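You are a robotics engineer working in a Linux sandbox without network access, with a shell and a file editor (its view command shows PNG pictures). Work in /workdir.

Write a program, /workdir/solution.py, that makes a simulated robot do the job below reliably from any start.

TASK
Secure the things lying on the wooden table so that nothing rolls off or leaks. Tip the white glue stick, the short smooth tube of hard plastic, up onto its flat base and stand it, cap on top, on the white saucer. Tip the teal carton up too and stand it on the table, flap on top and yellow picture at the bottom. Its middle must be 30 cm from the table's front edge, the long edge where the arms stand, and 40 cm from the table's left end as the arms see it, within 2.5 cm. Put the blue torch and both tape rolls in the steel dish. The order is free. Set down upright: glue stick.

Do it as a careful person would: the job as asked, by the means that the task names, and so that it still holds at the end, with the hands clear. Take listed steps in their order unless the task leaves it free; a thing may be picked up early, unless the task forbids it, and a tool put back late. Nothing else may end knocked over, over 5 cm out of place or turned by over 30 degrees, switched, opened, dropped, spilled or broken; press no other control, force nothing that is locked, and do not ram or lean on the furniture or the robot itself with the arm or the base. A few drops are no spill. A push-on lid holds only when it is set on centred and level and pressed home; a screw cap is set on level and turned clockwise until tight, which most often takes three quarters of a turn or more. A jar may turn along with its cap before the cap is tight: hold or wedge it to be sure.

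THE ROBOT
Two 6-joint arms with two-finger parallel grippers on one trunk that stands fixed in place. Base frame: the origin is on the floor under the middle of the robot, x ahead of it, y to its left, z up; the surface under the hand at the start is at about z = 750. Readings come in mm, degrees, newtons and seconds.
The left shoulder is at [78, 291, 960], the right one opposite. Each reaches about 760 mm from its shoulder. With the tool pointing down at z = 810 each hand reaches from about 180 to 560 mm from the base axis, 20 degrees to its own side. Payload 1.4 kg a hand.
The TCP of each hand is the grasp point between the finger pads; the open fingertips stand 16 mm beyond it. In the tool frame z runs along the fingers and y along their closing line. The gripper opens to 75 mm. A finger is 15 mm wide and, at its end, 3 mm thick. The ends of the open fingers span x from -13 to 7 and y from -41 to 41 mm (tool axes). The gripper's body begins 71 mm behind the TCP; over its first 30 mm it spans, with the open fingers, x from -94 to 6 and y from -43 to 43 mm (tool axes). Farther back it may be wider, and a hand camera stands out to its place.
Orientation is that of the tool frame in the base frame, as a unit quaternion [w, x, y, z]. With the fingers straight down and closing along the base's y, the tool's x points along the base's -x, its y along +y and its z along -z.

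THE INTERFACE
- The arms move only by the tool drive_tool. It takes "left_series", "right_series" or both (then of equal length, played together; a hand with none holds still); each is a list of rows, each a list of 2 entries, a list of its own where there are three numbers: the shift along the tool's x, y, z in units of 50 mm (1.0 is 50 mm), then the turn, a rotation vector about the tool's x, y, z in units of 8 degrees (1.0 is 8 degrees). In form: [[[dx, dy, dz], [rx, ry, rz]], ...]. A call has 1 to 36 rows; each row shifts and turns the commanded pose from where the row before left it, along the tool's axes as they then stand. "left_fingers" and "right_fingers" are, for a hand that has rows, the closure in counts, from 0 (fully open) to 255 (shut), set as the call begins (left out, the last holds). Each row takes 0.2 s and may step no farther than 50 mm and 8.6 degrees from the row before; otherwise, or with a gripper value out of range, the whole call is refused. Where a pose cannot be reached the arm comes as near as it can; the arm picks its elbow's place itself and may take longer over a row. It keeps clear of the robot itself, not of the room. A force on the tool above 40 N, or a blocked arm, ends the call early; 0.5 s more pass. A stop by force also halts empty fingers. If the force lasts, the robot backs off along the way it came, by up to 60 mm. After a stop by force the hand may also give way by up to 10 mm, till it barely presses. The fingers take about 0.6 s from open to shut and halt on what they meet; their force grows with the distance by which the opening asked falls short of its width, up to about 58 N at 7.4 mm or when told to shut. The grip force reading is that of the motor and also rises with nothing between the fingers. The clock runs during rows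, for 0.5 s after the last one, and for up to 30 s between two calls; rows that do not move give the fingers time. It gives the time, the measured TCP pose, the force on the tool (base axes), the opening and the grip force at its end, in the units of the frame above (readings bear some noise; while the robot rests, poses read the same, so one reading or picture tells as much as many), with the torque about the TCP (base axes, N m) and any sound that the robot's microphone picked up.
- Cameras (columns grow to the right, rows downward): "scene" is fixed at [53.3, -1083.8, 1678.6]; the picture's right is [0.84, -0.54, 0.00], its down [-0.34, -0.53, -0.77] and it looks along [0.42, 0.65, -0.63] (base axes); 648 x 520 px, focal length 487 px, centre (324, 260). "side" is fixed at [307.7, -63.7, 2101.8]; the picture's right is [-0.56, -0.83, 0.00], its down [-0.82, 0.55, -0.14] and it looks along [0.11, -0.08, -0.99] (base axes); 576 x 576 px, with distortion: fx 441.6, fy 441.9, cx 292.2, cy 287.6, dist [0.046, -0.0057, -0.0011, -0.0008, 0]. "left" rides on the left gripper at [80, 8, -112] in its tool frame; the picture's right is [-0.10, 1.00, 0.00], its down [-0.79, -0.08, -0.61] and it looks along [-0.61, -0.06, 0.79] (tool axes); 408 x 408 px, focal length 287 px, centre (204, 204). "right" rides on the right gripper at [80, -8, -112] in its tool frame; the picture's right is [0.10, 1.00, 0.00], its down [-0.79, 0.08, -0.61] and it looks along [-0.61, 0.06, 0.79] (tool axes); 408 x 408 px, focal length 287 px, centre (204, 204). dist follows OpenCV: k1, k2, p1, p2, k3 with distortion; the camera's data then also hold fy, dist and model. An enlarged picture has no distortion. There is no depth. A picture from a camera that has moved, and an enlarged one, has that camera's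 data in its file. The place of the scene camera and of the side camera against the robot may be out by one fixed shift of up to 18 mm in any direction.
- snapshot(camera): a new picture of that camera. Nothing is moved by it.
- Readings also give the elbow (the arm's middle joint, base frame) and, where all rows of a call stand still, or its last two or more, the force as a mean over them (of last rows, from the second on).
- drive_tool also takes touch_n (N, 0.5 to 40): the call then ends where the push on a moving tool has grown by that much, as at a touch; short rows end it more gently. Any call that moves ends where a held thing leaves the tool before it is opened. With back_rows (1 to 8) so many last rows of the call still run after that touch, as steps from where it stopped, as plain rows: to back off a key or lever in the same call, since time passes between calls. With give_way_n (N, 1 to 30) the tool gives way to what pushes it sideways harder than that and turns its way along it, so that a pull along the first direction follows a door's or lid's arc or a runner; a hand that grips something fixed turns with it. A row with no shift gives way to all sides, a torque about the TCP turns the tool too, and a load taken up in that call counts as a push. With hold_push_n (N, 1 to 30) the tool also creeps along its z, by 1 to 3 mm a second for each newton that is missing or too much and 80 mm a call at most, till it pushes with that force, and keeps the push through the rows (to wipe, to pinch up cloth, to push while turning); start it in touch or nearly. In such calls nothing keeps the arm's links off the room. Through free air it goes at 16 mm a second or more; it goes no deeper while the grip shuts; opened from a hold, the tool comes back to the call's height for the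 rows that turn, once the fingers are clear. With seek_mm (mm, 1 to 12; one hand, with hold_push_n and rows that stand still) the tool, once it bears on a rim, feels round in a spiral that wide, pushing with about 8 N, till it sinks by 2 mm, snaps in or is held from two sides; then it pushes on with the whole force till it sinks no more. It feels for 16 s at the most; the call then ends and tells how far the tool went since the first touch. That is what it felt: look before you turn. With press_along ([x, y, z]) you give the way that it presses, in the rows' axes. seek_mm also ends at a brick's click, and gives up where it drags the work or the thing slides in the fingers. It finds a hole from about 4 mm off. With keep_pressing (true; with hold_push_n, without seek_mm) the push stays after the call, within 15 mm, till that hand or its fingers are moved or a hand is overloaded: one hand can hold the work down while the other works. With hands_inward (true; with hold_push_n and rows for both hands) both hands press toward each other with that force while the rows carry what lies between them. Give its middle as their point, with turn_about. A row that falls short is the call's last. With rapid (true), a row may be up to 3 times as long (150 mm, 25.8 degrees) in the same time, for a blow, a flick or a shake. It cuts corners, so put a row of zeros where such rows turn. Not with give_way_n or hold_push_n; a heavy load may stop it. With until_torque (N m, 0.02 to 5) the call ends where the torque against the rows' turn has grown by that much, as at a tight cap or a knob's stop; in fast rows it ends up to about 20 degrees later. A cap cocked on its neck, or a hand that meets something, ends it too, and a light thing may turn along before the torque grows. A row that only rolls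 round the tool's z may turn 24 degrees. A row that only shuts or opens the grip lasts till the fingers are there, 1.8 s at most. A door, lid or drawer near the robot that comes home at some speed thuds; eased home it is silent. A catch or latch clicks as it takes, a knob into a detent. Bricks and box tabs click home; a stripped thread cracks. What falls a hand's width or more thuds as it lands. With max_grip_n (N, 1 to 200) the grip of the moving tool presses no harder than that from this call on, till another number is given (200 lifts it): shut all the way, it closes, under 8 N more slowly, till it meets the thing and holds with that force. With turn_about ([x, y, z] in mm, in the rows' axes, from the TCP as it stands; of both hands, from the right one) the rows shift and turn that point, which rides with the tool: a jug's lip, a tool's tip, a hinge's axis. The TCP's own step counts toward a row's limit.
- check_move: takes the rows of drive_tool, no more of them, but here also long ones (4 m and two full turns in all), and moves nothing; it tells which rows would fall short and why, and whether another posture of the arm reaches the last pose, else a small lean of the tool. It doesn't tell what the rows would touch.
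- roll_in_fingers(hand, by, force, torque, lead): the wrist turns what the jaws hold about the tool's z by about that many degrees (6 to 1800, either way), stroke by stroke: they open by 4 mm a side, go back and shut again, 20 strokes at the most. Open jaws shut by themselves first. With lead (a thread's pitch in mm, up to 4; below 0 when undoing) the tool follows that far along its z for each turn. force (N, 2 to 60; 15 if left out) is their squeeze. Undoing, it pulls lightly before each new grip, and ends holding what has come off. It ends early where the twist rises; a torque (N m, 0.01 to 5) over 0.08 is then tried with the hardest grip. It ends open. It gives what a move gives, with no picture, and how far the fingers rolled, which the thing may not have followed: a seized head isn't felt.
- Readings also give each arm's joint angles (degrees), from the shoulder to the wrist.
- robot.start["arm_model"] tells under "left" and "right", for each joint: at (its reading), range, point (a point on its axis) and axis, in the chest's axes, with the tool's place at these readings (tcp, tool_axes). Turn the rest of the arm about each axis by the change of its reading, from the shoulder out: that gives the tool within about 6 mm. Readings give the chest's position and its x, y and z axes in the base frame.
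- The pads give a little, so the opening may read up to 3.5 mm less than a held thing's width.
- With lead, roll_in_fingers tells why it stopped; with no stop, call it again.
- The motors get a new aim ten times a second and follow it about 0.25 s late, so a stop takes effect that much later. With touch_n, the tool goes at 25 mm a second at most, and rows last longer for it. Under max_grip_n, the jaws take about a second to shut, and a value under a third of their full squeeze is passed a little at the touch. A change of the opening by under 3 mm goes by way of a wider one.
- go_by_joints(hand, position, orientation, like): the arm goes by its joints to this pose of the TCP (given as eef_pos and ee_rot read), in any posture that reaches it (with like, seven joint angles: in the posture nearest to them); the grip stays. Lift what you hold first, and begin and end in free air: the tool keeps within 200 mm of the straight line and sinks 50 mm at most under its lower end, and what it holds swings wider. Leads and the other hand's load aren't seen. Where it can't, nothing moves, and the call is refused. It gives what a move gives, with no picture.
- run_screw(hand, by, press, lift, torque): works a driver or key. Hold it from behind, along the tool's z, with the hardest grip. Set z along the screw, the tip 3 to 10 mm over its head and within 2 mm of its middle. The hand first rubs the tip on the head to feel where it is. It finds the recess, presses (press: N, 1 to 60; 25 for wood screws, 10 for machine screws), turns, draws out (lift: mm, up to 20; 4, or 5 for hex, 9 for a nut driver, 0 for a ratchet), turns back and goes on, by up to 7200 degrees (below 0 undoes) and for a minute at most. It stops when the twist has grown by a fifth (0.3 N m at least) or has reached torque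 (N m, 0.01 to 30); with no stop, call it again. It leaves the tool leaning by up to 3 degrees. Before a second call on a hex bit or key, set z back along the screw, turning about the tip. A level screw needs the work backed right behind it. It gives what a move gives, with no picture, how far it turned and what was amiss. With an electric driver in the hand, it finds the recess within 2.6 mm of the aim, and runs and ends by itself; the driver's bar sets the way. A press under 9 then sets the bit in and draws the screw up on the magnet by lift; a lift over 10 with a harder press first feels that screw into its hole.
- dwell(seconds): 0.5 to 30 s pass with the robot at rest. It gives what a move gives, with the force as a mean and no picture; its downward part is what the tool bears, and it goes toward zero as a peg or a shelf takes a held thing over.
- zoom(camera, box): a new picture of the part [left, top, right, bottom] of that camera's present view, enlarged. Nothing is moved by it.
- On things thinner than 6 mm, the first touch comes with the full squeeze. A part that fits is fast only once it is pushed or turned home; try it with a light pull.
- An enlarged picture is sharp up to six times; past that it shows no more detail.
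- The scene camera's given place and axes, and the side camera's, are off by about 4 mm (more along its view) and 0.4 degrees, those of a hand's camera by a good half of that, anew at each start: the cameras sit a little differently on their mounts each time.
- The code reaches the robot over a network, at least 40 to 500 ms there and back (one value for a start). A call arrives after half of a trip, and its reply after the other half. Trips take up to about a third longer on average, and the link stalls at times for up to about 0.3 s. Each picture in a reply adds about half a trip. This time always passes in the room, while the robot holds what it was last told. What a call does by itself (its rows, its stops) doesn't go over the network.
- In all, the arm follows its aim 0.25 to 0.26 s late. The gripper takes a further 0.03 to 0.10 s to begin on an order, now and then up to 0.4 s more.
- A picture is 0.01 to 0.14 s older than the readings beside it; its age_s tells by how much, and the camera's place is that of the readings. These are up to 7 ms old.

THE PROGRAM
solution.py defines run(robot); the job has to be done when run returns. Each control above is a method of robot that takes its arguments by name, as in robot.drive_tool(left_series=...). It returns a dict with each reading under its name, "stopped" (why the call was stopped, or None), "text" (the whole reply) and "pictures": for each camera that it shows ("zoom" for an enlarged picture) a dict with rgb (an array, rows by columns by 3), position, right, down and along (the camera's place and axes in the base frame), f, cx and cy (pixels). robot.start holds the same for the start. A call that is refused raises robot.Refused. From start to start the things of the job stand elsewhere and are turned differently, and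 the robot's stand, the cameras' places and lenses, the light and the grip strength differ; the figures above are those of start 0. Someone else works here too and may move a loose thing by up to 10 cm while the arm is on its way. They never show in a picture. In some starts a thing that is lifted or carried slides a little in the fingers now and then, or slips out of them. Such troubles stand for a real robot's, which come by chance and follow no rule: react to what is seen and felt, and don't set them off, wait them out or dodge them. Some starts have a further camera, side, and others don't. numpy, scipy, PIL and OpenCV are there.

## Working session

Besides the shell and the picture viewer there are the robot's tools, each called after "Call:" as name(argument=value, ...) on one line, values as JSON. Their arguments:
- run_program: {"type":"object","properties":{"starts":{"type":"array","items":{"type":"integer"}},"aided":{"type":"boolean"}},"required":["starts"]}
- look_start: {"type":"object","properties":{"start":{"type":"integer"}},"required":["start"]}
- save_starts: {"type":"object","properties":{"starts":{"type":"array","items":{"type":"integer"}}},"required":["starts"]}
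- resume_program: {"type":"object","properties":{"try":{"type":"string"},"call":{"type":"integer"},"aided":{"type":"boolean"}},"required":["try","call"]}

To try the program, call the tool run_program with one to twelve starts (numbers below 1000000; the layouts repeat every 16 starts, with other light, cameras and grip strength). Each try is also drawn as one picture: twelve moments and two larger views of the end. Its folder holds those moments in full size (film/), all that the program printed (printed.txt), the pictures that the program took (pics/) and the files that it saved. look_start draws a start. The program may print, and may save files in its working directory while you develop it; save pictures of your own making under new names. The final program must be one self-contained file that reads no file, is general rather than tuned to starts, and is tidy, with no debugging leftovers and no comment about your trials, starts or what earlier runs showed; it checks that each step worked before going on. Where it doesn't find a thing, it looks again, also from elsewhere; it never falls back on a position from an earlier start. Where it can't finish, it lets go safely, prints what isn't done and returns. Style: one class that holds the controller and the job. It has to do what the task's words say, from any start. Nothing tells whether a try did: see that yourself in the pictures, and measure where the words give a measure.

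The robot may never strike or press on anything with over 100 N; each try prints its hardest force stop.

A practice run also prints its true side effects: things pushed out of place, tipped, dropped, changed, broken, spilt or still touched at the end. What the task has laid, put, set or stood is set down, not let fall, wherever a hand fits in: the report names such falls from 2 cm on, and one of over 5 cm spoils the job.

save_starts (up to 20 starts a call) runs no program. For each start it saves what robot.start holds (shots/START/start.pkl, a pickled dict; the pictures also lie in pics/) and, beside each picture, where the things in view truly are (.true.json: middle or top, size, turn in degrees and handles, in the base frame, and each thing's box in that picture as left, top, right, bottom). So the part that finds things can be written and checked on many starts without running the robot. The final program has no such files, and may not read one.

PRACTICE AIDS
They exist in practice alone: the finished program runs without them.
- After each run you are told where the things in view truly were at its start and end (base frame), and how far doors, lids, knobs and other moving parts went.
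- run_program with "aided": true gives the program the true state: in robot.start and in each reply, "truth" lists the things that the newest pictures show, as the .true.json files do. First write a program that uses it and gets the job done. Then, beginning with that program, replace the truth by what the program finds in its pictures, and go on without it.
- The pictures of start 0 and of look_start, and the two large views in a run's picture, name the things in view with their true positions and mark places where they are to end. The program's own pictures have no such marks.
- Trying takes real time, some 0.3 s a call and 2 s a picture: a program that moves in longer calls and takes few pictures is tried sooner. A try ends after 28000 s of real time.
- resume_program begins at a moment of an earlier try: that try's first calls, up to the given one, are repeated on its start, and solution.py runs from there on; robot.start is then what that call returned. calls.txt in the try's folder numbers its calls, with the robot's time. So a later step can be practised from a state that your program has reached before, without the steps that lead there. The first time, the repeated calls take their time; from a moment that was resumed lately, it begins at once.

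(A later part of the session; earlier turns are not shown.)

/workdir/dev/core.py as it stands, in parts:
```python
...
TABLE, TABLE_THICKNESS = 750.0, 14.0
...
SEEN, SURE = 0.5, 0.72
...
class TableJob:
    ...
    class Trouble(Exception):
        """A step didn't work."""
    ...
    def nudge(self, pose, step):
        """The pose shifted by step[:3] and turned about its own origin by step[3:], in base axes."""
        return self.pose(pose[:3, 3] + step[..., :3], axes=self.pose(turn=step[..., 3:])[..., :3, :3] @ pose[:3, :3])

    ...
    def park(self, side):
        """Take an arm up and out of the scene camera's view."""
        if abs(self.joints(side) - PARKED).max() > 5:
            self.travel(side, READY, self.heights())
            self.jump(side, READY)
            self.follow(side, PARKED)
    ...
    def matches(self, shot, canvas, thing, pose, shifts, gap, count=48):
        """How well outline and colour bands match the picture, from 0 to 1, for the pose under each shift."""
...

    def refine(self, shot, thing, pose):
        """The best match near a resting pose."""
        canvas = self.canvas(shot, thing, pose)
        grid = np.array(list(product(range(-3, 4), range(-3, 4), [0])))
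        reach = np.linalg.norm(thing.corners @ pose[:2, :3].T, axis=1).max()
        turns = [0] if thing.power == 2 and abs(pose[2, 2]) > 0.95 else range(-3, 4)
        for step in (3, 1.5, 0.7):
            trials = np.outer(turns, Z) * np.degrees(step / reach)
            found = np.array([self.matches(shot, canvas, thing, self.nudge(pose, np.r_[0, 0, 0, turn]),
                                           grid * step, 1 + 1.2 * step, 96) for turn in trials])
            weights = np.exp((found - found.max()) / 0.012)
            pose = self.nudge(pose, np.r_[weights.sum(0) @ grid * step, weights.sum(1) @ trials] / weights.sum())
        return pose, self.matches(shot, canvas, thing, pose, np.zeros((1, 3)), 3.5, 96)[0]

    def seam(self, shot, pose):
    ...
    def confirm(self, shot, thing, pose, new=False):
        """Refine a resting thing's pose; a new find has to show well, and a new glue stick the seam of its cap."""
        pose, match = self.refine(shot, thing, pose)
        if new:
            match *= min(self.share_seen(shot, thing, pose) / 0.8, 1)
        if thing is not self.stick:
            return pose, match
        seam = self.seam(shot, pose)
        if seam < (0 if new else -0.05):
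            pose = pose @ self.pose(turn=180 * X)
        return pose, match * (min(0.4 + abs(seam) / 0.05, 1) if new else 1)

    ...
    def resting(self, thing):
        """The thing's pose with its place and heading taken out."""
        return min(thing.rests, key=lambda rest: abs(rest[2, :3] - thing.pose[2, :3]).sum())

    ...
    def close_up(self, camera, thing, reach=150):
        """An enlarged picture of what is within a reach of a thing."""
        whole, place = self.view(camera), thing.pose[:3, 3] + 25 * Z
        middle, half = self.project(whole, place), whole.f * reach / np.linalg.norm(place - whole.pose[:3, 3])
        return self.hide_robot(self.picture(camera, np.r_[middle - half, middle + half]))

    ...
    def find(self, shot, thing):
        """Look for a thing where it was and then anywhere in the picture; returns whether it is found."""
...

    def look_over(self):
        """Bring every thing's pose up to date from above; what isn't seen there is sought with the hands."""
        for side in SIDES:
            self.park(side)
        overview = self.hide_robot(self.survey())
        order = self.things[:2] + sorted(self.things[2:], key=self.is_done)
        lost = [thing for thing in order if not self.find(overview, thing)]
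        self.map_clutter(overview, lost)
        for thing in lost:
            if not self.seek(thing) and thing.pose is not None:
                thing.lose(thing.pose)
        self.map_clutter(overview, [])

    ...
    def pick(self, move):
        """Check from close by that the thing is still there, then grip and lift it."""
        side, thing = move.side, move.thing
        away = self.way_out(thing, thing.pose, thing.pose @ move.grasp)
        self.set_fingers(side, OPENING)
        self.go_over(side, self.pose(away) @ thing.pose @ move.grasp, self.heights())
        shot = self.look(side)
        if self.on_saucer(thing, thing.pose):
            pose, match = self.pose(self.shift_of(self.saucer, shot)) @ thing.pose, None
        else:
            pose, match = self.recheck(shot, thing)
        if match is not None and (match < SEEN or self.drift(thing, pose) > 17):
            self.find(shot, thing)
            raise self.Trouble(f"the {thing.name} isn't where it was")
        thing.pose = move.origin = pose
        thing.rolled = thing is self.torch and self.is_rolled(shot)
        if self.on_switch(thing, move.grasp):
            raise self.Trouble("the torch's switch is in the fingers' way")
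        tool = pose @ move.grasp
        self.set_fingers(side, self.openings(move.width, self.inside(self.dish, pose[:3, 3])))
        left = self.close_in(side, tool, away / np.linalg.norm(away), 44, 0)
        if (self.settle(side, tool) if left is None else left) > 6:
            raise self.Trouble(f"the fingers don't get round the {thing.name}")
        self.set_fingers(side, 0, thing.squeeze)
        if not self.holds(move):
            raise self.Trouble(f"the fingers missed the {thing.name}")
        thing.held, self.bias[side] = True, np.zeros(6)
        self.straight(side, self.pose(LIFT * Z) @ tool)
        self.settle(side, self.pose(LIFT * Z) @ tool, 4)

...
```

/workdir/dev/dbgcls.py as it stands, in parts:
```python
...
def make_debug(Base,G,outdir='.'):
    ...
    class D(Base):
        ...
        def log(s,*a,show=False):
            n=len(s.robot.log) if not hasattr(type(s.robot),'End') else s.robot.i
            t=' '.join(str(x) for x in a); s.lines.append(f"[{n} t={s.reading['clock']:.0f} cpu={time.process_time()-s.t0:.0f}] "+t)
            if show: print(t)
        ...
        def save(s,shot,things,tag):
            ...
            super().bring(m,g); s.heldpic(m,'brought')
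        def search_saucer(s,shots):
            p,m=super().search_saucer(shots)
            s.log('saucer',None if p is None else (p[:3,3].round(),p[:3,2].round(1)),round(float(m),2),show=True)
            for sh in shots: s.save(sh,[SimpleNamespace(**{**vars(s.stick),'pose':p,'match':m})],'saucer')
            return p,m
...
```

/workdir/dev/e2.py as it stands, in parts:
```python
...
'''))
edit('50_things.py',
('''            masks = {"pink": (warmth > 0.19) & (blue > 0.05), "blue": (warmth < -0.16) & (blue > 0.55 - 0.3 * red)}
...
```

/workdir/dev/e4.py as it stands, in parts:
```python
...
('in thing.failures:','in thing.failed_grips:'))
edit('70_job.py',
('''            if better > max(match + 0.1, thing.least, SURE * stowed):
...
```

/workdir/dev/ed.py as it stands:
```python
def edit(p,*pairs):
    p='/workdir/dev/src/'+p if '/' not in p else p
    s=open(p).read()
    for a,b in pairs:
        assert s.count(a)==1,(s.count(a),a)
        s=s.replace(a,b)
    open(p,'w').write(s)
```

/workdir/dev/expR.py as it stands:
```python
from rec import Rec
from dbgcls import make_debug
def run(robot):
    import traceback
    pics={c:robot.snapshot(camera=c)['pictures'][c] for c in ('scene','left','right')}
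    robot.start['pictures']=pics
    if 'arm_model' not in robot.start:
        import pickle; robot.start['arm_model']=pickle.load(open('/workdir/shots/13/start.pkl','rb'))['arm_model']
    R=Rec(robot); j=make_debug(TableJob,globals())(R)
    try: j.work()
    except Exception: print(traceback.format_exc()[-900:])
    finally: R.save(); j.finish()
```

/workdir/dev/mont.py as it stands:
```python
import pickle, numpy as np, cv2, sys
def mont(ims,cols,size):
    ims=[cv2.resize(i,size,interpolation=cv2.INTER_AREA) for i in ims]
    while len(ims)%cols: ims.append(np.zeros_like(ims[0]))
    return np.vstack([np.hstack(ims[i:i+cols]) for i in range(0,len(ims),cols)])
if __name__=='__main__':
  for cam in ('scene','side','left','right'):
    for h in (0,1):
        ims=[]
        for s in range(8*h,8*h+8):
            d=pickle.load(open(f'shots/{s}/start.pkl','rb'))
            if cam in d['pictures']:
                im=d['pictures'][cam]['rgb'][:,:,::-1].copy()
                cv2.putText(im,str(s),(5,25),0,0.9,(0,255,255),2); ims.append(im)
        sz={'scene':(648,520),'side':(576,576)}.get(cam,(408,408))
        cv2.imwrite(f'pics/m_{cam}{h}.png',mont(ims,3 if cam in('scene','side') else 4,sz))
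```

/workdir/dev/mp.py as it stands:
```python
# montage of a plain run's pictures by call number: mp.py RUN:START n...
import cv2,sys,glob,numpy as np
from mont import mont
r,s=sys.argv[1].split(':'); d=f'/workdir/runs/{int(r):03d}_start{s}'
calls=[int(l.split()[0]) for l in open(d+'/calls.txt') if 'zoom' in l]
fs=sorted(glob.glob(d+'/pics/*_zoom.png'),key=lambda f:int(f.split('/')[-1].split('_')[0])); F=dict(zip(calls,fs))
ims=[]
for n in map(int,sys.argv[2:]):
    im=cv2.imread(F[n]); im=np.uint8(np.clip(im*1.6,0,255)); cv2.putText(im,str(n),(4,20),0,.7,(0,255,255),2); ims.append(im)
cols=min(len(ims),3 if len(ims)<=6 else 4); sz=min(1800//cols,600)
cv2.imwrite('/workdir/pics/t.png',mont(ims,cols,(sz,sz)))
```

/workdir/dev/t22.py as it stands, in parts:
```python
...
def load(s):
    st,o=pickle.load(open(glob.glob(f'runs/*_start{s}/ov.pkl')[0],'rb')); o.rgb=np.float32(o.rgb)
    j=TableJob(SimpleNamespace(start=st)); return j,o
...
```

View /workdir/runs/036_start634573/film.png

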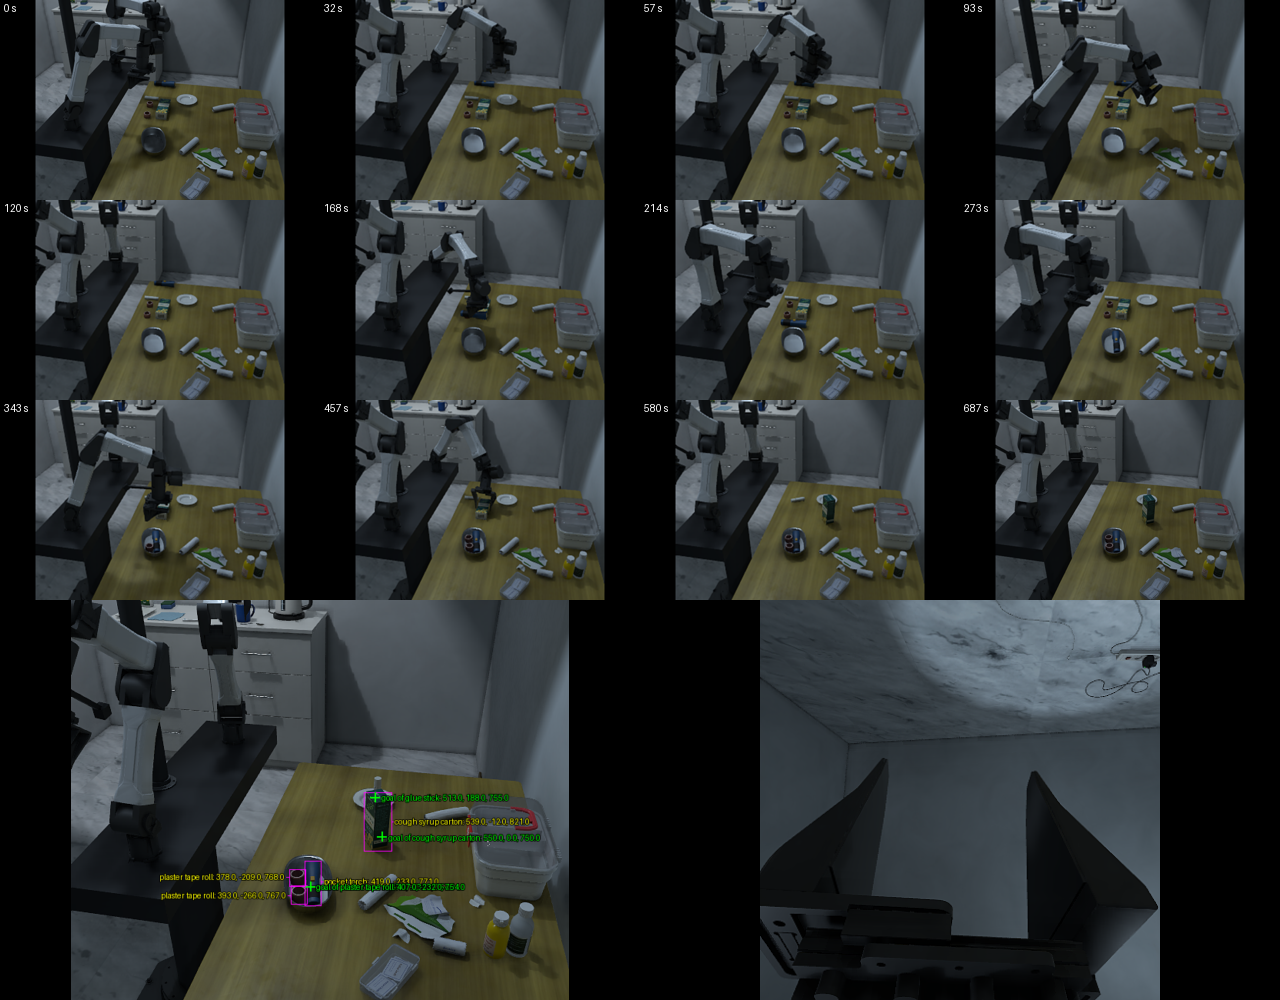

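Call:
run_program(starts=[856707,967813,178919,289020,390127,471236])

```text
start 856707: the program ran to its end; ended at 628 s after 278 calls; force stops 0; side effects: none; picture: runs/037_start856707/film.png
truly, at the start (base frame, mm): glue stick middle [364.0, 168.0, 760.0], turned -90.0 degrees; saucer top [587.0, 167.0, 755.0], turned 11.0 degrees; cough syrup carton middle [450.0, 51.0, 771.0], turned 0.0 degrees; table top top [765.0, -200.0, 750.0], turned -90.0 degrees; pocket torch middle [486.0, 326.0, 767.0], turned 107.0 degrees; dressing dish top [380.0, -200.0, 754.0], turned -93.0 degrees; plaster tape roll middle [391.0, 107.0, 762.0], turned -89.0 degrees; plaster tape roll middle [321.0, -36.0, 762.0], turned -115.0 degrees; glue stick cap middle [332.0, 168.0, 760.0], turned -90.0 degrees; carton flap middle [450.0, 123.0, 771.0], turned to -0.0 degrees (shut 0.0, open 88.0); steel dressing dish middle [380.0, -200.0, 769.0], turned -93.0 degrees; torch switch middle [486.0, 328.0, 784.0], slid to 0.0 (shut 0.0, open 8.0); saucer middle [587.0, 167.0, 759.0], turned 11.0 degrees; long wrapped bandage middle [616.0, -216.0, 762.0]
truly, at the end (base frame, mm): glue stick middle [590.0, 164.0, 791.0], turned 22.0 degrees; saucer top [587.0, 167.0, 755.0], turned 11.0 degrees; cough syrup carton middle [600.0, -3.0, 821.0], turned -141.0 degrees; table top top [765.0, -200.0, 750.0], turned -90.0 degrees; pocket torch middle [368.0, -206.0, 771.0], turned 90.0 degrees; dressing dish top [379.0, -202.0, 754.0], turned -92.0 degrees; plaster tape roll middle [400.0, -232.0, 766.0], turned -101.0 degrees; plaster tape roll middle [404.0, -185.0, 766.0], turned 171.0 degrees
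truly, parts that move: carton flap turns from 0 (shut) to 88 (open) degrees: -0 at the start, -0 to -0 on the way, -0 at the end; torch switch slides from 0 (shut) to 8 (open) mm: 0 at the start, 0 to 0 on the way, -0 at the end; red latch turns from 0 (shut) to 70 (open) degrees: 0 at the start, 0 to 0 on the way, 0 at the end; clear case lid turns from 0 (shut) to 95 (open) degrees: -0 at the start, -0 to -0 on the way, -0 at the end; first-aid box lid turns from 0 (shut) to 90 (open) degrees: -0 at the start, -0 to -0 on the way, -0 at the end
All is done.

start 967813: the program ran to its end; ended at 724 s after 366 calls; force stops 0; side effects: none; picture: runs/037_start967813/film.png
truly, at the start (base frame, mm): glue stick middle [314.0, 118.0, 760.0], turned -90.0 degrees; saucer top [543.0, 140.0, 755.0], turned -179.0 degrees; cough syrup carton middle [400.0, 1.0, 771.0], turned 0.0 degrees; table top top [715.0, -250.0, 750.0], turned -90.0 degrees; pocket torch middle [366.0, 204.0, 767.0], turned 0.0 degrees; dressing dish top [364.0, -257.0, 754.0], turned 82.0 degrees; plaster tape roll middle [275.0, 43.0, 762.0], turned 98.0 degrees; plaster tape roll middle [332.0, -63.0, 762.0], turned 73.0 degrees; torch switch middle [369.0, 204.0, 784.0], slid to 0.0 (shut 0.0, open 8.0); glue stick cap middle [282.0, 118.0, 760.0], turned -90.0 degrees; carton flap middle [400.0, 73.0, 771.0], turned to -0.0 degrees (shut 0.0, open 88.0); steel dressing dish middle [364.0, -257.0, 769.0], turned 82.0 degrees; saucer middle [543.0, 140.0, 759.0], turned -179.0 degrees; long wrapped bandage middle [566.0, -266.0, 762.0]
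truly, at the end (base frame, mm): glue stick middle [544.0, 141.0, 791.0], turned 96.0 degrees; saucer top [543.0, 140.0, 755.0], turned -179.0 degrees; cough syrup carton middle [550.0, -49.0, 821.0], turned -130.0 degrees; table top top [715.0, -250.0, 750.0], turned -90.0 degrees; pocket torch middle [375.0, -263.0, 771.0], turned 76.0 degrees; dressing dish top [366.0, -257.0, 754.0], turned 80.0 degrees; plaster tape roll middle [339.0, -270.0, 766.0], turned -1.0 degrees; plaster tape roll middle [348.0, -225.0, 766.0], turned 54.0 degrees
truly, parts that move: torch switch slides from 0 (shut) to 8 (open) mm: 0 at the start, 0 to 0 on the way, -0 at the end; carton flap turns from 0 (shut) to 88 (open) degrees: -0 at the start, -0 to -0 on the way, -0 at the end; clear case lid turns from 0 (shut) to 95 (open) degrees: -0 at the start, -0 to -0 on the way, -0 at the end; red latch turns from 0 (shut) to 70 (open) degrees: 0 at the start, 0 to 0 on the way, 0 at the end; first-aid box lid turns from 0 (shut) to 90 (open) degrees: -0 at the start, -0 to -0 on the way, -0 at the end
Trouble: the left arm stopped: stopped in row 6 (left hand): the held thing left the tool; the commanded pose is now the measured one.
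Trouble: the right arm stopped: stopped in row 3 (right hand): the held thing left the tool; the commanded pose is now the measured one.
All is done.

start 178919: the program ran to its end; ended at 776 s after 337 calls; force stops 0; side effects: none; picture: runs/037_start178919/film.png
truly, at the start (base frame, mm): glue stick middle [414.0, 118.0, 760.0], turned -90.0 degrees; saucer top [631.0, 123.0, 755.0], turned 6.0 degrees; cough syrup carton middle [500.0, 1.0, 771.0], turned 0.0 degrees; table top top [815.0, -250.0, 750.0], turned -90.0 degrees; pocket torch middle [527.0, 241.0, 767.0], turned 16.0 degrees; dressing dish top [465.0, -264.0, 754.0], turned -72.0 degrees; plaster tape roll middle [382.0, 35.0, 762.0], turned 65.0 degrees; plaster tape roll middle [385.0, -69.0, 762.0], turned 138.0 degrees; glue stick cap middle [382.0, 118.0, 760.0], turned -90.0 degrees; carton flap middle [500.0, 73.0, 771.0], turned to -0.0 degrees (shut 0.0, open 88.0); torch switch middle [530.0, 241.0, 784.0], slid to 0.0 (shut 0.0, open 8.0); steel dressing dish middle [465.0, -264.0, 769.0], turned -72.0 degrees; saucer middle [631.0, 123.0, 759.0], turned 6.0 degrees
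truly, at the end (base frame, mm): glue stick middle [627.0, 120.0, 791.0], turned 17.0 degrees; saucer top [631.0, 123.0, 755.0], turned 6.0 degrees; cough syrup carton middle [652.0, -57.0, 821.0], turned -140.0 degrees; table top top [815.0, -250.0, 750.0], turned -90.0 degrees; pocket torch middle [457.0, -272.0, 771.0], turned 110.0 degrees; dressing dish top [466.0, -264.0, 754.0], turned -72.0 degrees; plaster tape roll middle [481.0, -235.0, 766.0], turned -47.0 degrees; plaster tape roll middle [495.0, -279.0, 766.0], turned 87.0 degrees
truly, parts that move: carton flap turns from 0 (shut) to 88 (open) degrees: -0 at the start, -0 to -0 on the way, -0 at the end; torch switch slides from 0 (shut) to 8 (open) mm: 0 at the start, 0 to 0 on the way, -0 at the end; red latch turns from 0 (shut) to 70 (open) degrees: 0 at the start, 0 to 0 on the way, 0 at the end; clear case lid turns from 0 (shut) to 95 (open) degrees: -0 at the start, -0 to -0 on the way, -0 at the end; first-aid box lid turns from 0 (shut) to 90 (open) degrees: -0 at the start, -0 to -0 on the way, -0 at the end
Trouble: the torch isn't where it was.
All is done.

start 289020: the program ran to its end; ended at 551 s after 231 calls; force stops 0; side effects: none; picture: runs/037_start289020/film.png
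truly, at the start (base frame, mm): glue stick middle [314.0, 118.0, 760.0], turned -90.0 degrees; saucer top [554.0, 108.0, 755.0], turned 90.0 degrees; cough syrup carton middle [400.0, 1.0, 771.0], turned 0.0 degrees; table top top [715.0, -250.0, 750.0], turned -90.0 degrees; pocket torch middle [358.0, 212.0, 767.0], turned 14.0 degrees; dressing dish top [384.0, -256.0, 754.0], turned 172.0 degrees; plaster tape roll middle [270.0, 34.0, 762.0], turned 62.0 degrees; plaster tape roll middle [334.0, -8.0, 762.0], turned -9.0 degrees; glue stick cap middle [282.0, 118.0, 760.0], turned -90.0 degrees; torch switch middle [361.0, 212.0, 784.0], slid to 0.0 (shut 0.0, open 8.0); carton flap middle [400.0, 73.0, 771.0], turned to -0.0 degrees (shut 0.0, open 88.0); steel dressing dish middle [384.0, -256.0, 769.0], turned 172.0 degrees; saucer middle [554.0, 108.0, 759.0], turned 90.0 degrees; long wrapped bandage middle [566.0, -266.0, 762.0]
truly, at the end (base frame, mm): glue stick middle [558.0, 111.0, 791.0], turned 90.0 degrees; saucer top [554.0, 108.0, 755.0], turned 90.0 degrees; cough syrup carton middle [543.0, -44.0, 821.0], turned 170.0 degrees; table top top [715.0, -250.0, 750.0], turned -90.0 degrees; pocket torch middle [385.0, -246.0, 771.0], turned -4.0 degrees; dressing dish top [388.0, -258.0, 754.0], turned 175.0 degrees; plaster tape roll middle [363.0, -279.0, 766.0], turned 31.0 degrees; plaster tape roll middle [408.0, -283.0, 766.0], turned -97.0 degrees
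truly, parts that move: torch switch slides from 0 (shut) to 8 (open) mm: 0 at the start, 0 to 0 on the way, -0 at the end; carton flap turns from 0 (shut) to 88 (open) degrees: -0 at the start, -0 to -0 on the way, -0 at the end; clear case lid turns from 0 (shut) to 95 (open) degrees: -0 at the start, -0 to -0 on the way, -0 at the end; red latch turns from 0 (shut) to 70 (open) degrees: 0 at the start, 0 to 0 on the way, 0 at the end; first-aid box lid turns from 0 (shut) to 90 (open) degrees: -0 at the start, -0 to -0 on the way, -0 at the end
All is done.

start 390127: the program ran to its end; ended at 521 s after 268 calls; force stops 0; side effects: none; picture: runs/037_start390127/film.png
truly, at the start (base frame, mm): glue stick middle [314.0, 168.0, 760.0], turned -90.0 degrees; saucer top [552.0, 175.0, 755.0], turned 180.0 degrees; cough syrup carton middle [400.0, 51.0, 771.0], turned 0.0 degrees; table top top [715.0, -200.0, 750.0], turned -90.0 degrees; pocket torch middle [475.0, 353.0, 767.0], turned 111.0 degrees; dressing dish top [411.0, -223.0, 754.0], turned 165.0 degrees; plaster tape roll middle [303.0, 5.0, 762.0], turned -102.0 degrees; plaster tape roll middle [275.0, -109.0, 762.0], turned 90.0 degrees; glue stick cap middle [282.0, 168.0, 760.0], turned -90.0 degrees; carton flap middle [400.0, 123.0, 771.0], turned to -0.0 degrees (shut 0.0, open 88.0); steel dressing dish middle [411.0, -223.0, 769.0], turned 165.0 degrees; torch switch middle [475.0, 355.0, 784.0], slid to 0.0 (shut 0.0, open 8.0); long wrapped bandage middle [566.0, -216.0, 762.0]; saucer middle [552.0, 175.0, 759.0], turned 180.0 degrees; torn foil wrapper middle [662.0, -269.0, 753.0]; paper scrap middle [628.0, -333.0, 754.0]
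truly, at the end (base frame, mm): glue stick middle [557.0, 181.0, 791.0], turned 124.0 degrees; saucer top [552.0, 175.0, 755.0], turned 180.0 degrees; cough syrup carton middle [544.0, -1.0, 821.0], turned -60.0 degrees; table top top [715.0, -200.0, 750.0], turned -90.0 degrees; pocket torch middle [409.0, -215.0, 771.0], turned -11.0 degrees; dressing dish top [411.0, -225.0, 754.0], turned 165.0 degrees; plaster tape roll middle [388.0, -245.0, 766.0], turned -159.0 degrees; plaster tape roll middle [432.0, -254.0, 767.0], turned 38.0 degrees
truly, parts that move: carton flap turns from 0 (shut) to 88 (open) degrees: -0 at the start, -0 to -0 on the way, -0 at the end; torch switch slides from 0 (shut) to 8 (open) mm: 0 at the start, 0 to 0 on the way, 0 at the end; clear case lid turns from 0 (shut) to 95 (open) degrees: -0 at the start, -0 to -0 on the way, -0 at the end; red latch turns from 0 (shut) to 70 (open) degrees: 0 at the start, 0 to 0 on the way, 0 at the end; first-aid box lid turns from 0 (shut) to 90 (open) degrees: -0 at the start, -0 to -0 on the way, -0 at the end
All is done.

start 471236: the program ran to its end; ended at 869 s after 349 calls; force stops 0; side effects: torch was dropped, not set down; pocket torch was let fall 5 cm into its place; picture: runs/037_start471236/film.png
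truly, at the start (base frame, mm): glue stick middle [314.0, 168.0, 760.0], turned -90.0 degrees; saucer top [533.0, 203.0, 755.0], turned 8.0 degrees; cough syrup carton middle [400.0, 51.0, 771.0], turned 0.0 degrees; table top top [715.0, -200.0, 750.0], turned -90.0 degrees; pocket torch middle [398.0, 359.0, 767.0], turned -27.0 degrees; dressing dish top [411.0, -116.0, 754.0], turned -9.0 degrees; plaster tape roll middle [327.0, 122.0, 762.0], turned 4.0 degrees; plaster tape roll middle [296.0, -14.0, 762.0], turned 3.0 degrees; steel dressing dish middle [411.0, -116.0, 769.0], turned -9.0 degrees; carton flap middle [400.0, 123.0, 771.0], turned to -0.0 degrees (shut 0.0, open 88.0); glue stick cap middle [282.0, 168.0, 760.0], turned -90.0 degrees; torch switch middle [400.0, 358.0, 784.0], slid to 0.0 (shut 0.0, open 8.0); saucer middle [533.0, 203.0, 759.0], turned 8.0 degrees; long wrapped bandage middle [566.0, -216.0, 762.0]
truly, at the end (base frame, mm): glue stick middle [538.0, 208.0, 791.0], turned 118.0 degrees; saucer top [533.0, 203.0, 755.0], turned 8.0 degrees; cough syrup carton middle [546.0, -6.0, 821.0], turned 170.0 degrees; table top top [715.0, -200.0, 750.0], turned -90.0 degrees; pocket torch middle [450.0, 199.0, 777.0], turned -4.0 degrees; dressing dish top [411.0, -117.0, 754.0], turned -9.0 degrees; plaster tape roll middle [436.0, -143.0, 766.0], turned -17.0 degrees; plaster tape roll middle [379.0, -134.0, 766.0], turned -6.0 degrees
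truly, parts that move: carton flap turns from 0 (shut) to 88 (open) degrees: -0 at the start, -0 to -0 on the way, -0 at the end; torch switch slides from 0 (shut) to 8 (open) mm: 0 at the start, 0 to 0 on the way, -0 at the end; clear case lid turns from 0 (shut) to 95 (open) degrees: -0 at the start, -0 to -0 on the way, -0 at the end; red latch turns from 0 (shut) to 70 (open) degrees: 0 at the start, 0 to 0 on the way, 0 at the end
Trouble: the left arm stopped: stopped in row 16 (left hand): the held thing left the tool; the commanded pose is now the measured one.
Trouble: the torch isn't where it was.
Trouble: the torch isn't where it was.
Trouble: the torch isn't where it was.
Trouble: the torch isn't where it was.
Trouble: the torch isn't where it was.
Trouble: the torch isn't where it was.
Trouble: the torch isn't where it was.
Trouble: the torch isn't where it was.
Trouble: the torch isn't where it was.
Trouble: the torch isn't where it was.
Trouble: the torch isn't where it was.
Not done: torch.
```

View /workdir/runs/037_start471236/film.png

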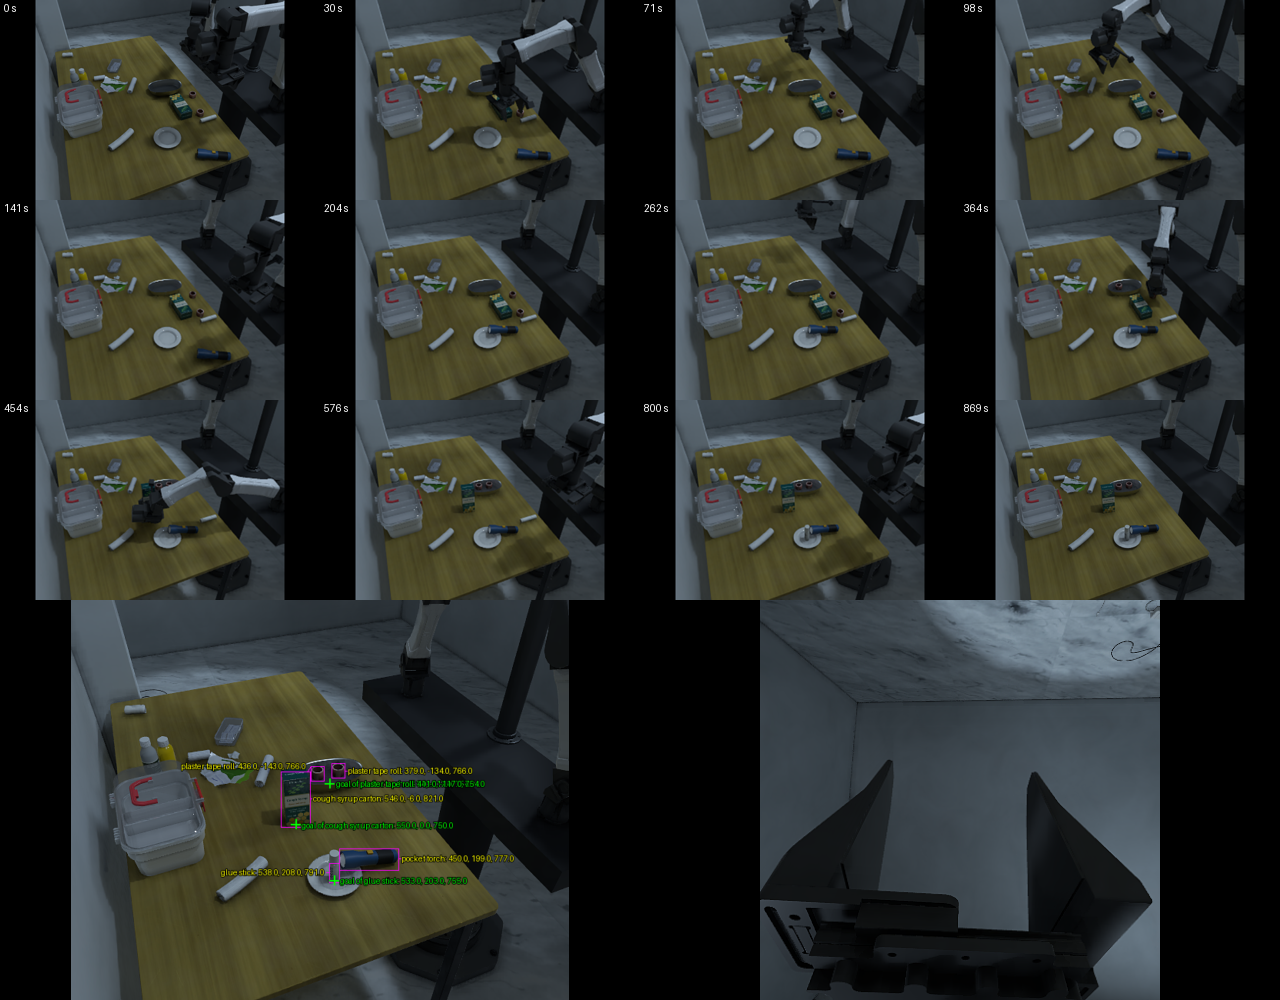

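```bash
cd /workdir; python3 - <<'E'
import glob,json
d='runs/037_start471236'
L=[l.split() for l in open(d+'/calls.txt')]
calls=[int(l[0]) for l in L if l[3]=='zoom']
fs=sorted(glob.glob(d+'/pics/*_zoom.json'),key=lambda f:int(f.split('/')[-1].split('_')[0]))
for n,f in zip(calls,fs):
    c=json.load(open(f))
    if n>38: print(n,[round(x) for x in c['position']] if c['position'][2]<1300 else 'S',end='; ')
E
```

```text
39 S; 40 S; 43 [288, 428, 913]; 60 S; 61 S; 62 S; 63 S; 66 [337, 241, 908]; 70 S; 71 S; 72 S; 73 S; 76 [322, 247, 881]; 80 S; 81 S; 82 S; 83 S; 86 [338, 241, 908]; 90 S; 91 S; 92 S; 93 S; 96 [392, 39, 927]; 107 [454, -245, 927]; 124 [336, -66, 1047]; 128 S; 129 S; 130 S; 131 S; 134 [292, -99, 943]; 146 [363, -218, 943]; 160 [335, -67, 1044]; 164 S; 165 S; 166 S; 167 S; 170 [418, 156, 886]; 179 [522, 44, 991]; 197 S; 198 S; 199 S; 200 S; 203 [321, 247, 880]; 207 S; 208 S; 209 S; 210 S; 213 [323, 247, 880]; 217 S; 218 S; 219 S; 220 S; 223 [337, 240, 907]; 227 S; 228 S; 229 S; 230 S; 233 [338, 243, 908]; 237 S; 238 S; 239 S; 240 S; 243 [323, 247, 880]; 247 S; 248 S; 249 S; 250 S; 254 [335, 175, 954]; 265 [407, 141, 832]; 266 S; 284 S; 285 S; 286 S; 287 S; 288 S; 291 [354, 215, 990]; 292 [354, 215, 990]; 294 [369, 80, 907]; 295 [368, 80, 907]; 297 [352, 235, 929]; 301 S; 302 S; 303 S; 304 S; 305 S; 308 [357, 211, 991]; 309 [357, 211, 991]; 311 [395, 336, 912]; 312 [395, 336, 912]; 314 [343, 222, 930]; 318 S; 319 S; 320 S; 321 S; 322 S; 325 [355, 213, 989]; 326 [355, 213, 989]; 328 [370, 81, 908]; 329 [370, 81, 908]; 331 [342, 222, 930]; 335 S; 336 S; 337 S; 338 S; 339 S; 342 [355, 215, 988]; 343 [355, 215, 988]; 345 [370, 81, 907]; 346 [370, 81, 907]; 
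```

```bash
cd /workdir/dev; python3 mp.py 37:471236 43 66 76 86 62 297; sed -n 43,66p ../runs/037_start471236/calls.txt | tr '\n' ';'; grep -l "left the tool\|slipped" ../runs/*/printed.txt | wc -l; grep -H "left the tool\|slipped" ../runs/*/printed.txt | cut -c1-150
```

```text
43 144.3 s zoom;44 146.7 s drive_tool;45 148.1 s drive_tool;46 149.8 s drive_tool;47 151.4 s drive_tool;48 152.9 s drive_tool;49 154.3 s drive_tool;50 155.7 s drive_tool;51 158.0 s drive_tool;52 160.0 s drive_tool;53 161.4 s drive_tool;54 165.5 s drive_tool;55 167.3 s drive_tool;56 169.2 s drive_tool;57 173.0 s drive_tool;58 174.1 s go_by_joints;59 179.1 s drive_tool;60 179.4 s zoom;61 179.9 s zoom;62 180.5 s zoom;63 181.1 s zoom;64 188.8 s drive_tool;65 192.3 s drive_tool;66 192.6 s zoom;9
../runs/011_start20/printed.txt:Trouble: the left arm stopped: stopped in row 7 (left hand): the held thing left the tool; the commanded pose is now t
../runs/019_start104/printed.txt:Trouble: the left arm stopped: stopped in row 6 (left hand): the held thing left the tool; the commanded pose is now 
../runs/019_start104/printed.txt:Trouble: the right arm stopped: stopped in row 6 (right hand): the held thing left the tool; the commanded pose is no
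../runs/021_start111/printed.txt:Trouble: the right arm stopped: stopped in row 6 (right hand): the held thing left the tool; the commanded pose is no
../runs/021_start111/printed.txt:Trouble: the right arm stopped: stopped in row 6 (right hand): the held thing left the tool; the commanded pose is no
../runs/022_start111/printed.txt:796.8 0.2 0.2 stopped in row 1 (right hand): the held thing left the tool; the commanded pose is now the measured one
../runs/024_start533333/printed.txt:Trouble: the right arm stopped: stopped in row 7 (right hand): the held thing left the tool; the commanded pose is
../runs/030_start151/printed.txt:Trouble: the right arm stopped: stopped in row 6 (right hand): the held thing left the tool; the commanded pose is no
../runs/030_start156/printed.txt:Trouble: the right arm stopped: stopped in row 14 (right hand): the held thing left the tool; the commanded pose is n
../runs/037_start471236/printed.txt:Trouble: the left arm stopped: stopped in row 16 (left hand): the held thing left the tool; the commanded pose is 
../runs/037_start967813/printed.txt:Trouble: the left arm stopped: stopped in row 6 (left hand): the held thing left the tool; the commanded pose is n
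../runs/037_start967813/printed.txt:Trouble: the right arm stopped: stopped in row 3 (right hand): the held thing left the tool; the commanded pose is
```

View /workdir/pics/t.png

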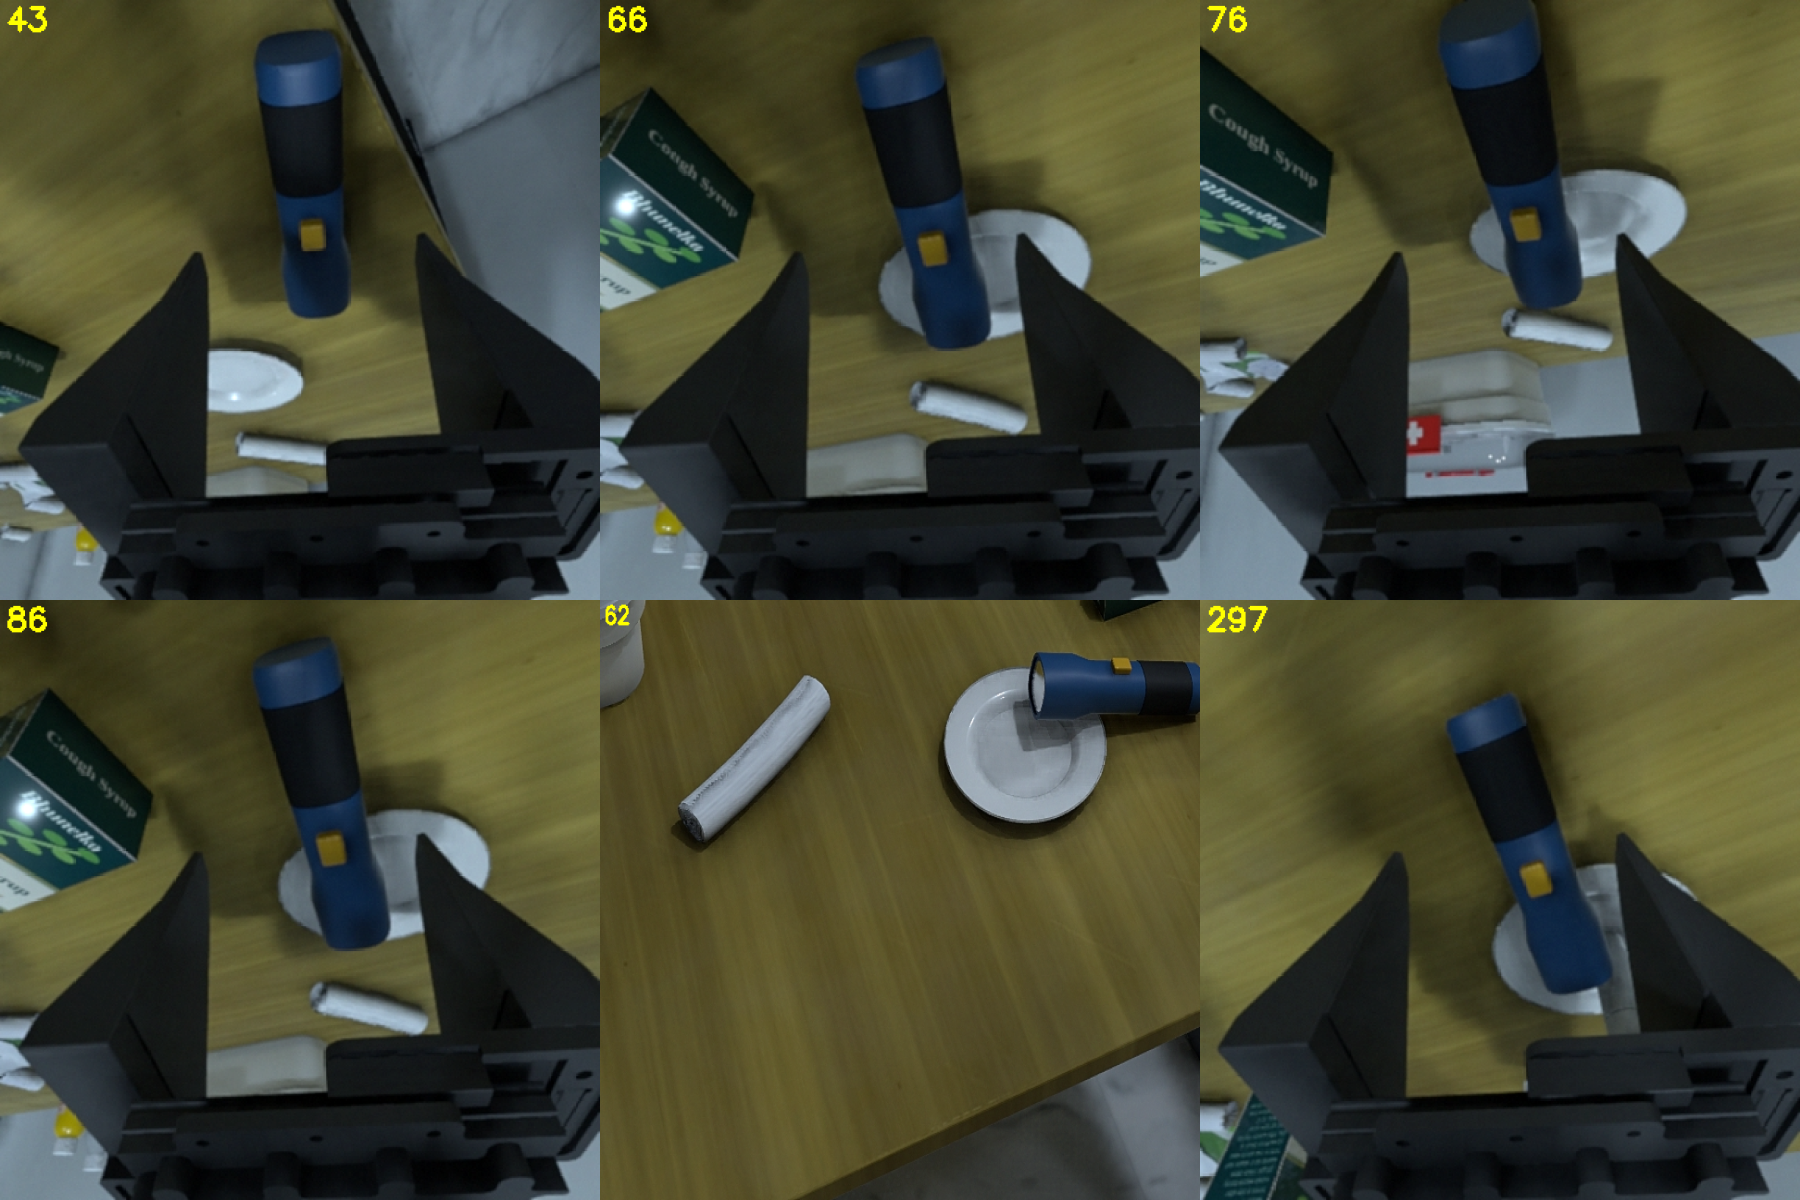

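```bash
cd /workdir/dev; grep -n "refine(" src/*.py dbgcls.py; cat > /tmp/e3.py <<'E'
from ed import edit
edit('50_things.py',
 ('''    def refine(self, shot, thing, pose):
        """The best match near a resting pose."""
        canvas = self.canvas(shot, thing, pose)
        grid = np.array(list(product(range(-3, 4), range(-3, 4), [0])))
        reach = np.linalg.norm(thing.corners @ pose[:2, :3].T, axis=1).max()
        turns = [0] if thing.power == 2 and abs(pose[2, 2]) > 0.95 else range(-3, 4)
        for step in (3, 1.5, 0.7):
            trials = np.outer(turns, Z) * np.degrees(step / reach)
            found = np.array([self.matches(shot, canvas, thing, self.nudge(pose, np.r_[0, 0, 0, turn]),
                                           grid * step, 1 + 1.2 * step, 96) for turn in trials])
            weights = np.exp((found - found.max()) / 0.012)
            pose = self.nudge(pose, np.r_[weights.sum(0) @ grid * step, weights.sum(1) @ trials] / weights.sum())
        return pose, self.matches(shot, canvas, thing, pose, np.zeros((1, 3)), 3.5, 96)[0]
''','''    def refine(self, shots, thing, pose, propped=False):
        """The best match in the pictures near a resting pose; a propped thing's height and tilt are sought too."""
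        def fit(pose, shifts, gap):
            return np.mean([self.matches(*view, thing, pose, shifts, gap, 96) for view in views], 0)

        views, steps = [(shot, self.canvas(shot, thing, pose)) for shot in shots], range(-3, 4)
        grid = np.array(list(product(steps, steps, steps if propped else [0])))
        reach = np.linalg.norm(thing.corners @ pose[:2, :3].T, axis=1).max()
        turns = list(product([0] if thing.power == 2 and abs(pose[2, 2]) > 0.95 else steps, steps if propped else [0]))
        for step in (8, 5) * propped + (3, 1.5, 0.7):
            trials = turns @ np.array([Z, np.cross(Z, pose[:3, 2])]) * np.degrees(step / reach)
            found = np.array([fit(self.nudge(pose, np.r_[0, 0, 0, turn]), grid * step, 1 + 1.2 * step)
                              for turn in trials])
            weights = np.exp((found - found.max()) / 0.012)
            pose = self.nudge(pose, np.r_[weights.sum(0) @ grid * step, weights.sum(1) @ trials] / weights.sum())
        return pose, fit(pose, np.zeros((1, 3)), 3.5)[0]
'''),
 ("pose, match = self.refine(shot, thing, pose)","pose, match = self.refine([shot], thing, pose)"))
edit('70_job.py',
 ('''    def look_over(self):''','''    def find_propped(self, shot, thing):
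        """Look from a second side whether a lying thing is propped up on another; returns whether it is."""
        if abs(thing.pose[2, 2]) > 0.9:
            return False
        self.park(shot.camera)
        pose, match = self.refine([shot, self.close_up("scene", thing)], thing, self.pose(10 * Z) @ thing.pose, True)
        propped = match > SURE and pose[2, 3] > TABLE + self.resting(thing)[2, 3] + 4
        if propped:
            thing.pose = pose
        return propped

    def look_over(self):'''),
 ("""            self.find(shot, thing)
            raise self.Trouble(f"the {thing.name} isn't""","""            if not self.find_propped(shot, thing):
                self.find(shot, thing)
            raise self.Trouble(f"the {thing.name} isn't"""))
edit('/workdir/dev/dbgcls.py',
 ("        def search_saucer(s,shots):","""        def refine(s,shots,thing,pose,propped=False):
            t0=time.process_time(); p,m=super().refine(shots,thing,pose,propped)
            if propped:
                s.log('propped',p[:3,3],p[:3,2].round(2).tolist(),round(float(m),2),'%.1fs'%(time.process_time()-t0),show=True)
                for sh in shots: s.save(sh,[SimpleNamespace(**{**vars(thing),'pose':p,'match':m})],'propped')
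            return p,m
        def search_saucer(s,shots):"""))
E
PYTHONPATH=. python3 /tmp/e3.py && ./build.sh expR.py; awk 'length>120' core.py
```

```text
src/50_things.py:114:    def refine(self, shot, thing, pose):
src/50_things.py:211:        pose, match = self.refine(shot, thing, pose)
```

Call:
resume_program(try="037_start471236", call=59)

```text
start 471236: the program ran to its end; ended at 789 s after 264 calls; force stops 0; side effects: none; picture: runs/038_start471236/film.png
truly, at the start (base frame, mm): glue stick middle [314.0, 168.0, 760.0], turned -90.0 degrees; saucer top [533.0, 203.0, 755.0], turned 8.0 degrees; cough syrup carton middle [400.0, 51.0, 771.0], turned 0.0 degrees; table top top [715.0, -200.0, 750.0], turned -90.0 degrees; pocket torch middle [398.0, 359.0, 767.0], turned -27.0 degrees; dressing dish top [411.0, -116.0, 754.0], turned -9.0 degrees; plaster tape roll middle [327.0, 122.0, 762.0], turned 4.0 degrees; plaster tape roll middle [296.0, -14.0, 762.0], turned 3.0 degrees; steel dressing dish middle [411.0, -116.0, 769.0], turned -9.0 degrees; carton flap middle [400.0, 123.0, 771.0], turned to -0.0 degrees (shut 0.0, open 88.0); glue stick cap middle [282.0, 168.0, 760.0], turned -90.0 degrees; torch switch middle [400.0, 358.0, 784.0], slid to 0.0 (shut 0.0, open 8.0); saucer middle [533.0, 203.0, 759.0], turned 8.0 degrees; long wrapped bandage middle [566.0, -216.0, 762.0]
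truly, at the end (base frame, mm): glue stick middle [534.0, 202.0, 791.0], turned 156.0 degrees; saucer top [533.0, 203.0, 755.0], turned 8.0 degrees; cough syrup carton middle [546.0, -1.0, 821.0], turned 170.0 degrees; table top top [715.0, -200.0, 750.0], turned -90.0 degrees; pocket torch middle [407.0, -108.0, 771.0], turned -7.0 degrees; dressing dish top [410.0, -119.0, 754.0], turned -9.0 degrees; plaster tape roll middle [383.0, -138.0, 766.0], turned -156.0 degrees; plaster tape roll middle [430.0, -145.0, 766.0], turned -5.0 degrees
truly, parts that move: carton flap turns from 0 (shut) to 88 (open) degrees: -0 at the start, -0 to -0 on the way, -0 at the end; torch switch slides from 0 (shut) to 8 (open) mm: 0 at the start, 0 to 0 on the way, -0 at the end; clear case lid turns from 0 (shut) to 95 (open) degrees: -0 at the start, -0 to -0 on the way, -0 at the end; red latch turns from 0 (shut) to 70 (open) degrees: 0 at the start, 0 to 0 on the way, 0 at the end
corner [245.6 389.7 750. ] 0.27 sights 12
torch l goal v1.32 lean 17>17 [ 408. -115.  771.]
propped [438.  192.  777.2] [0.98, 0.04, 0.21] 0.87 4.9s
Trouble: the torch isn't where it was.
torch l goal v1.25 lean 32>22 [ 408. -115.  771.]
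tape  l goal v0.58 lean 25>25 [ 382. -147.  766.]
carto l goal v1.21 lean 30>60 [547.  -9. 821.]
glue  r goal v0.99 lean 25>65 [533. 195. 796.]
overview lost ['glue stick']
saucer (array([536., 192., 796.]), array([0., 0., 1.])) 1.01
tape  r goal v0.52 lean 20>20 [ 428. -160.  766.]
overview lost ['glue stick']
saucer (array([536., 192., 796.]), array([0., 0., 1.])) 1.02
All is done.
```

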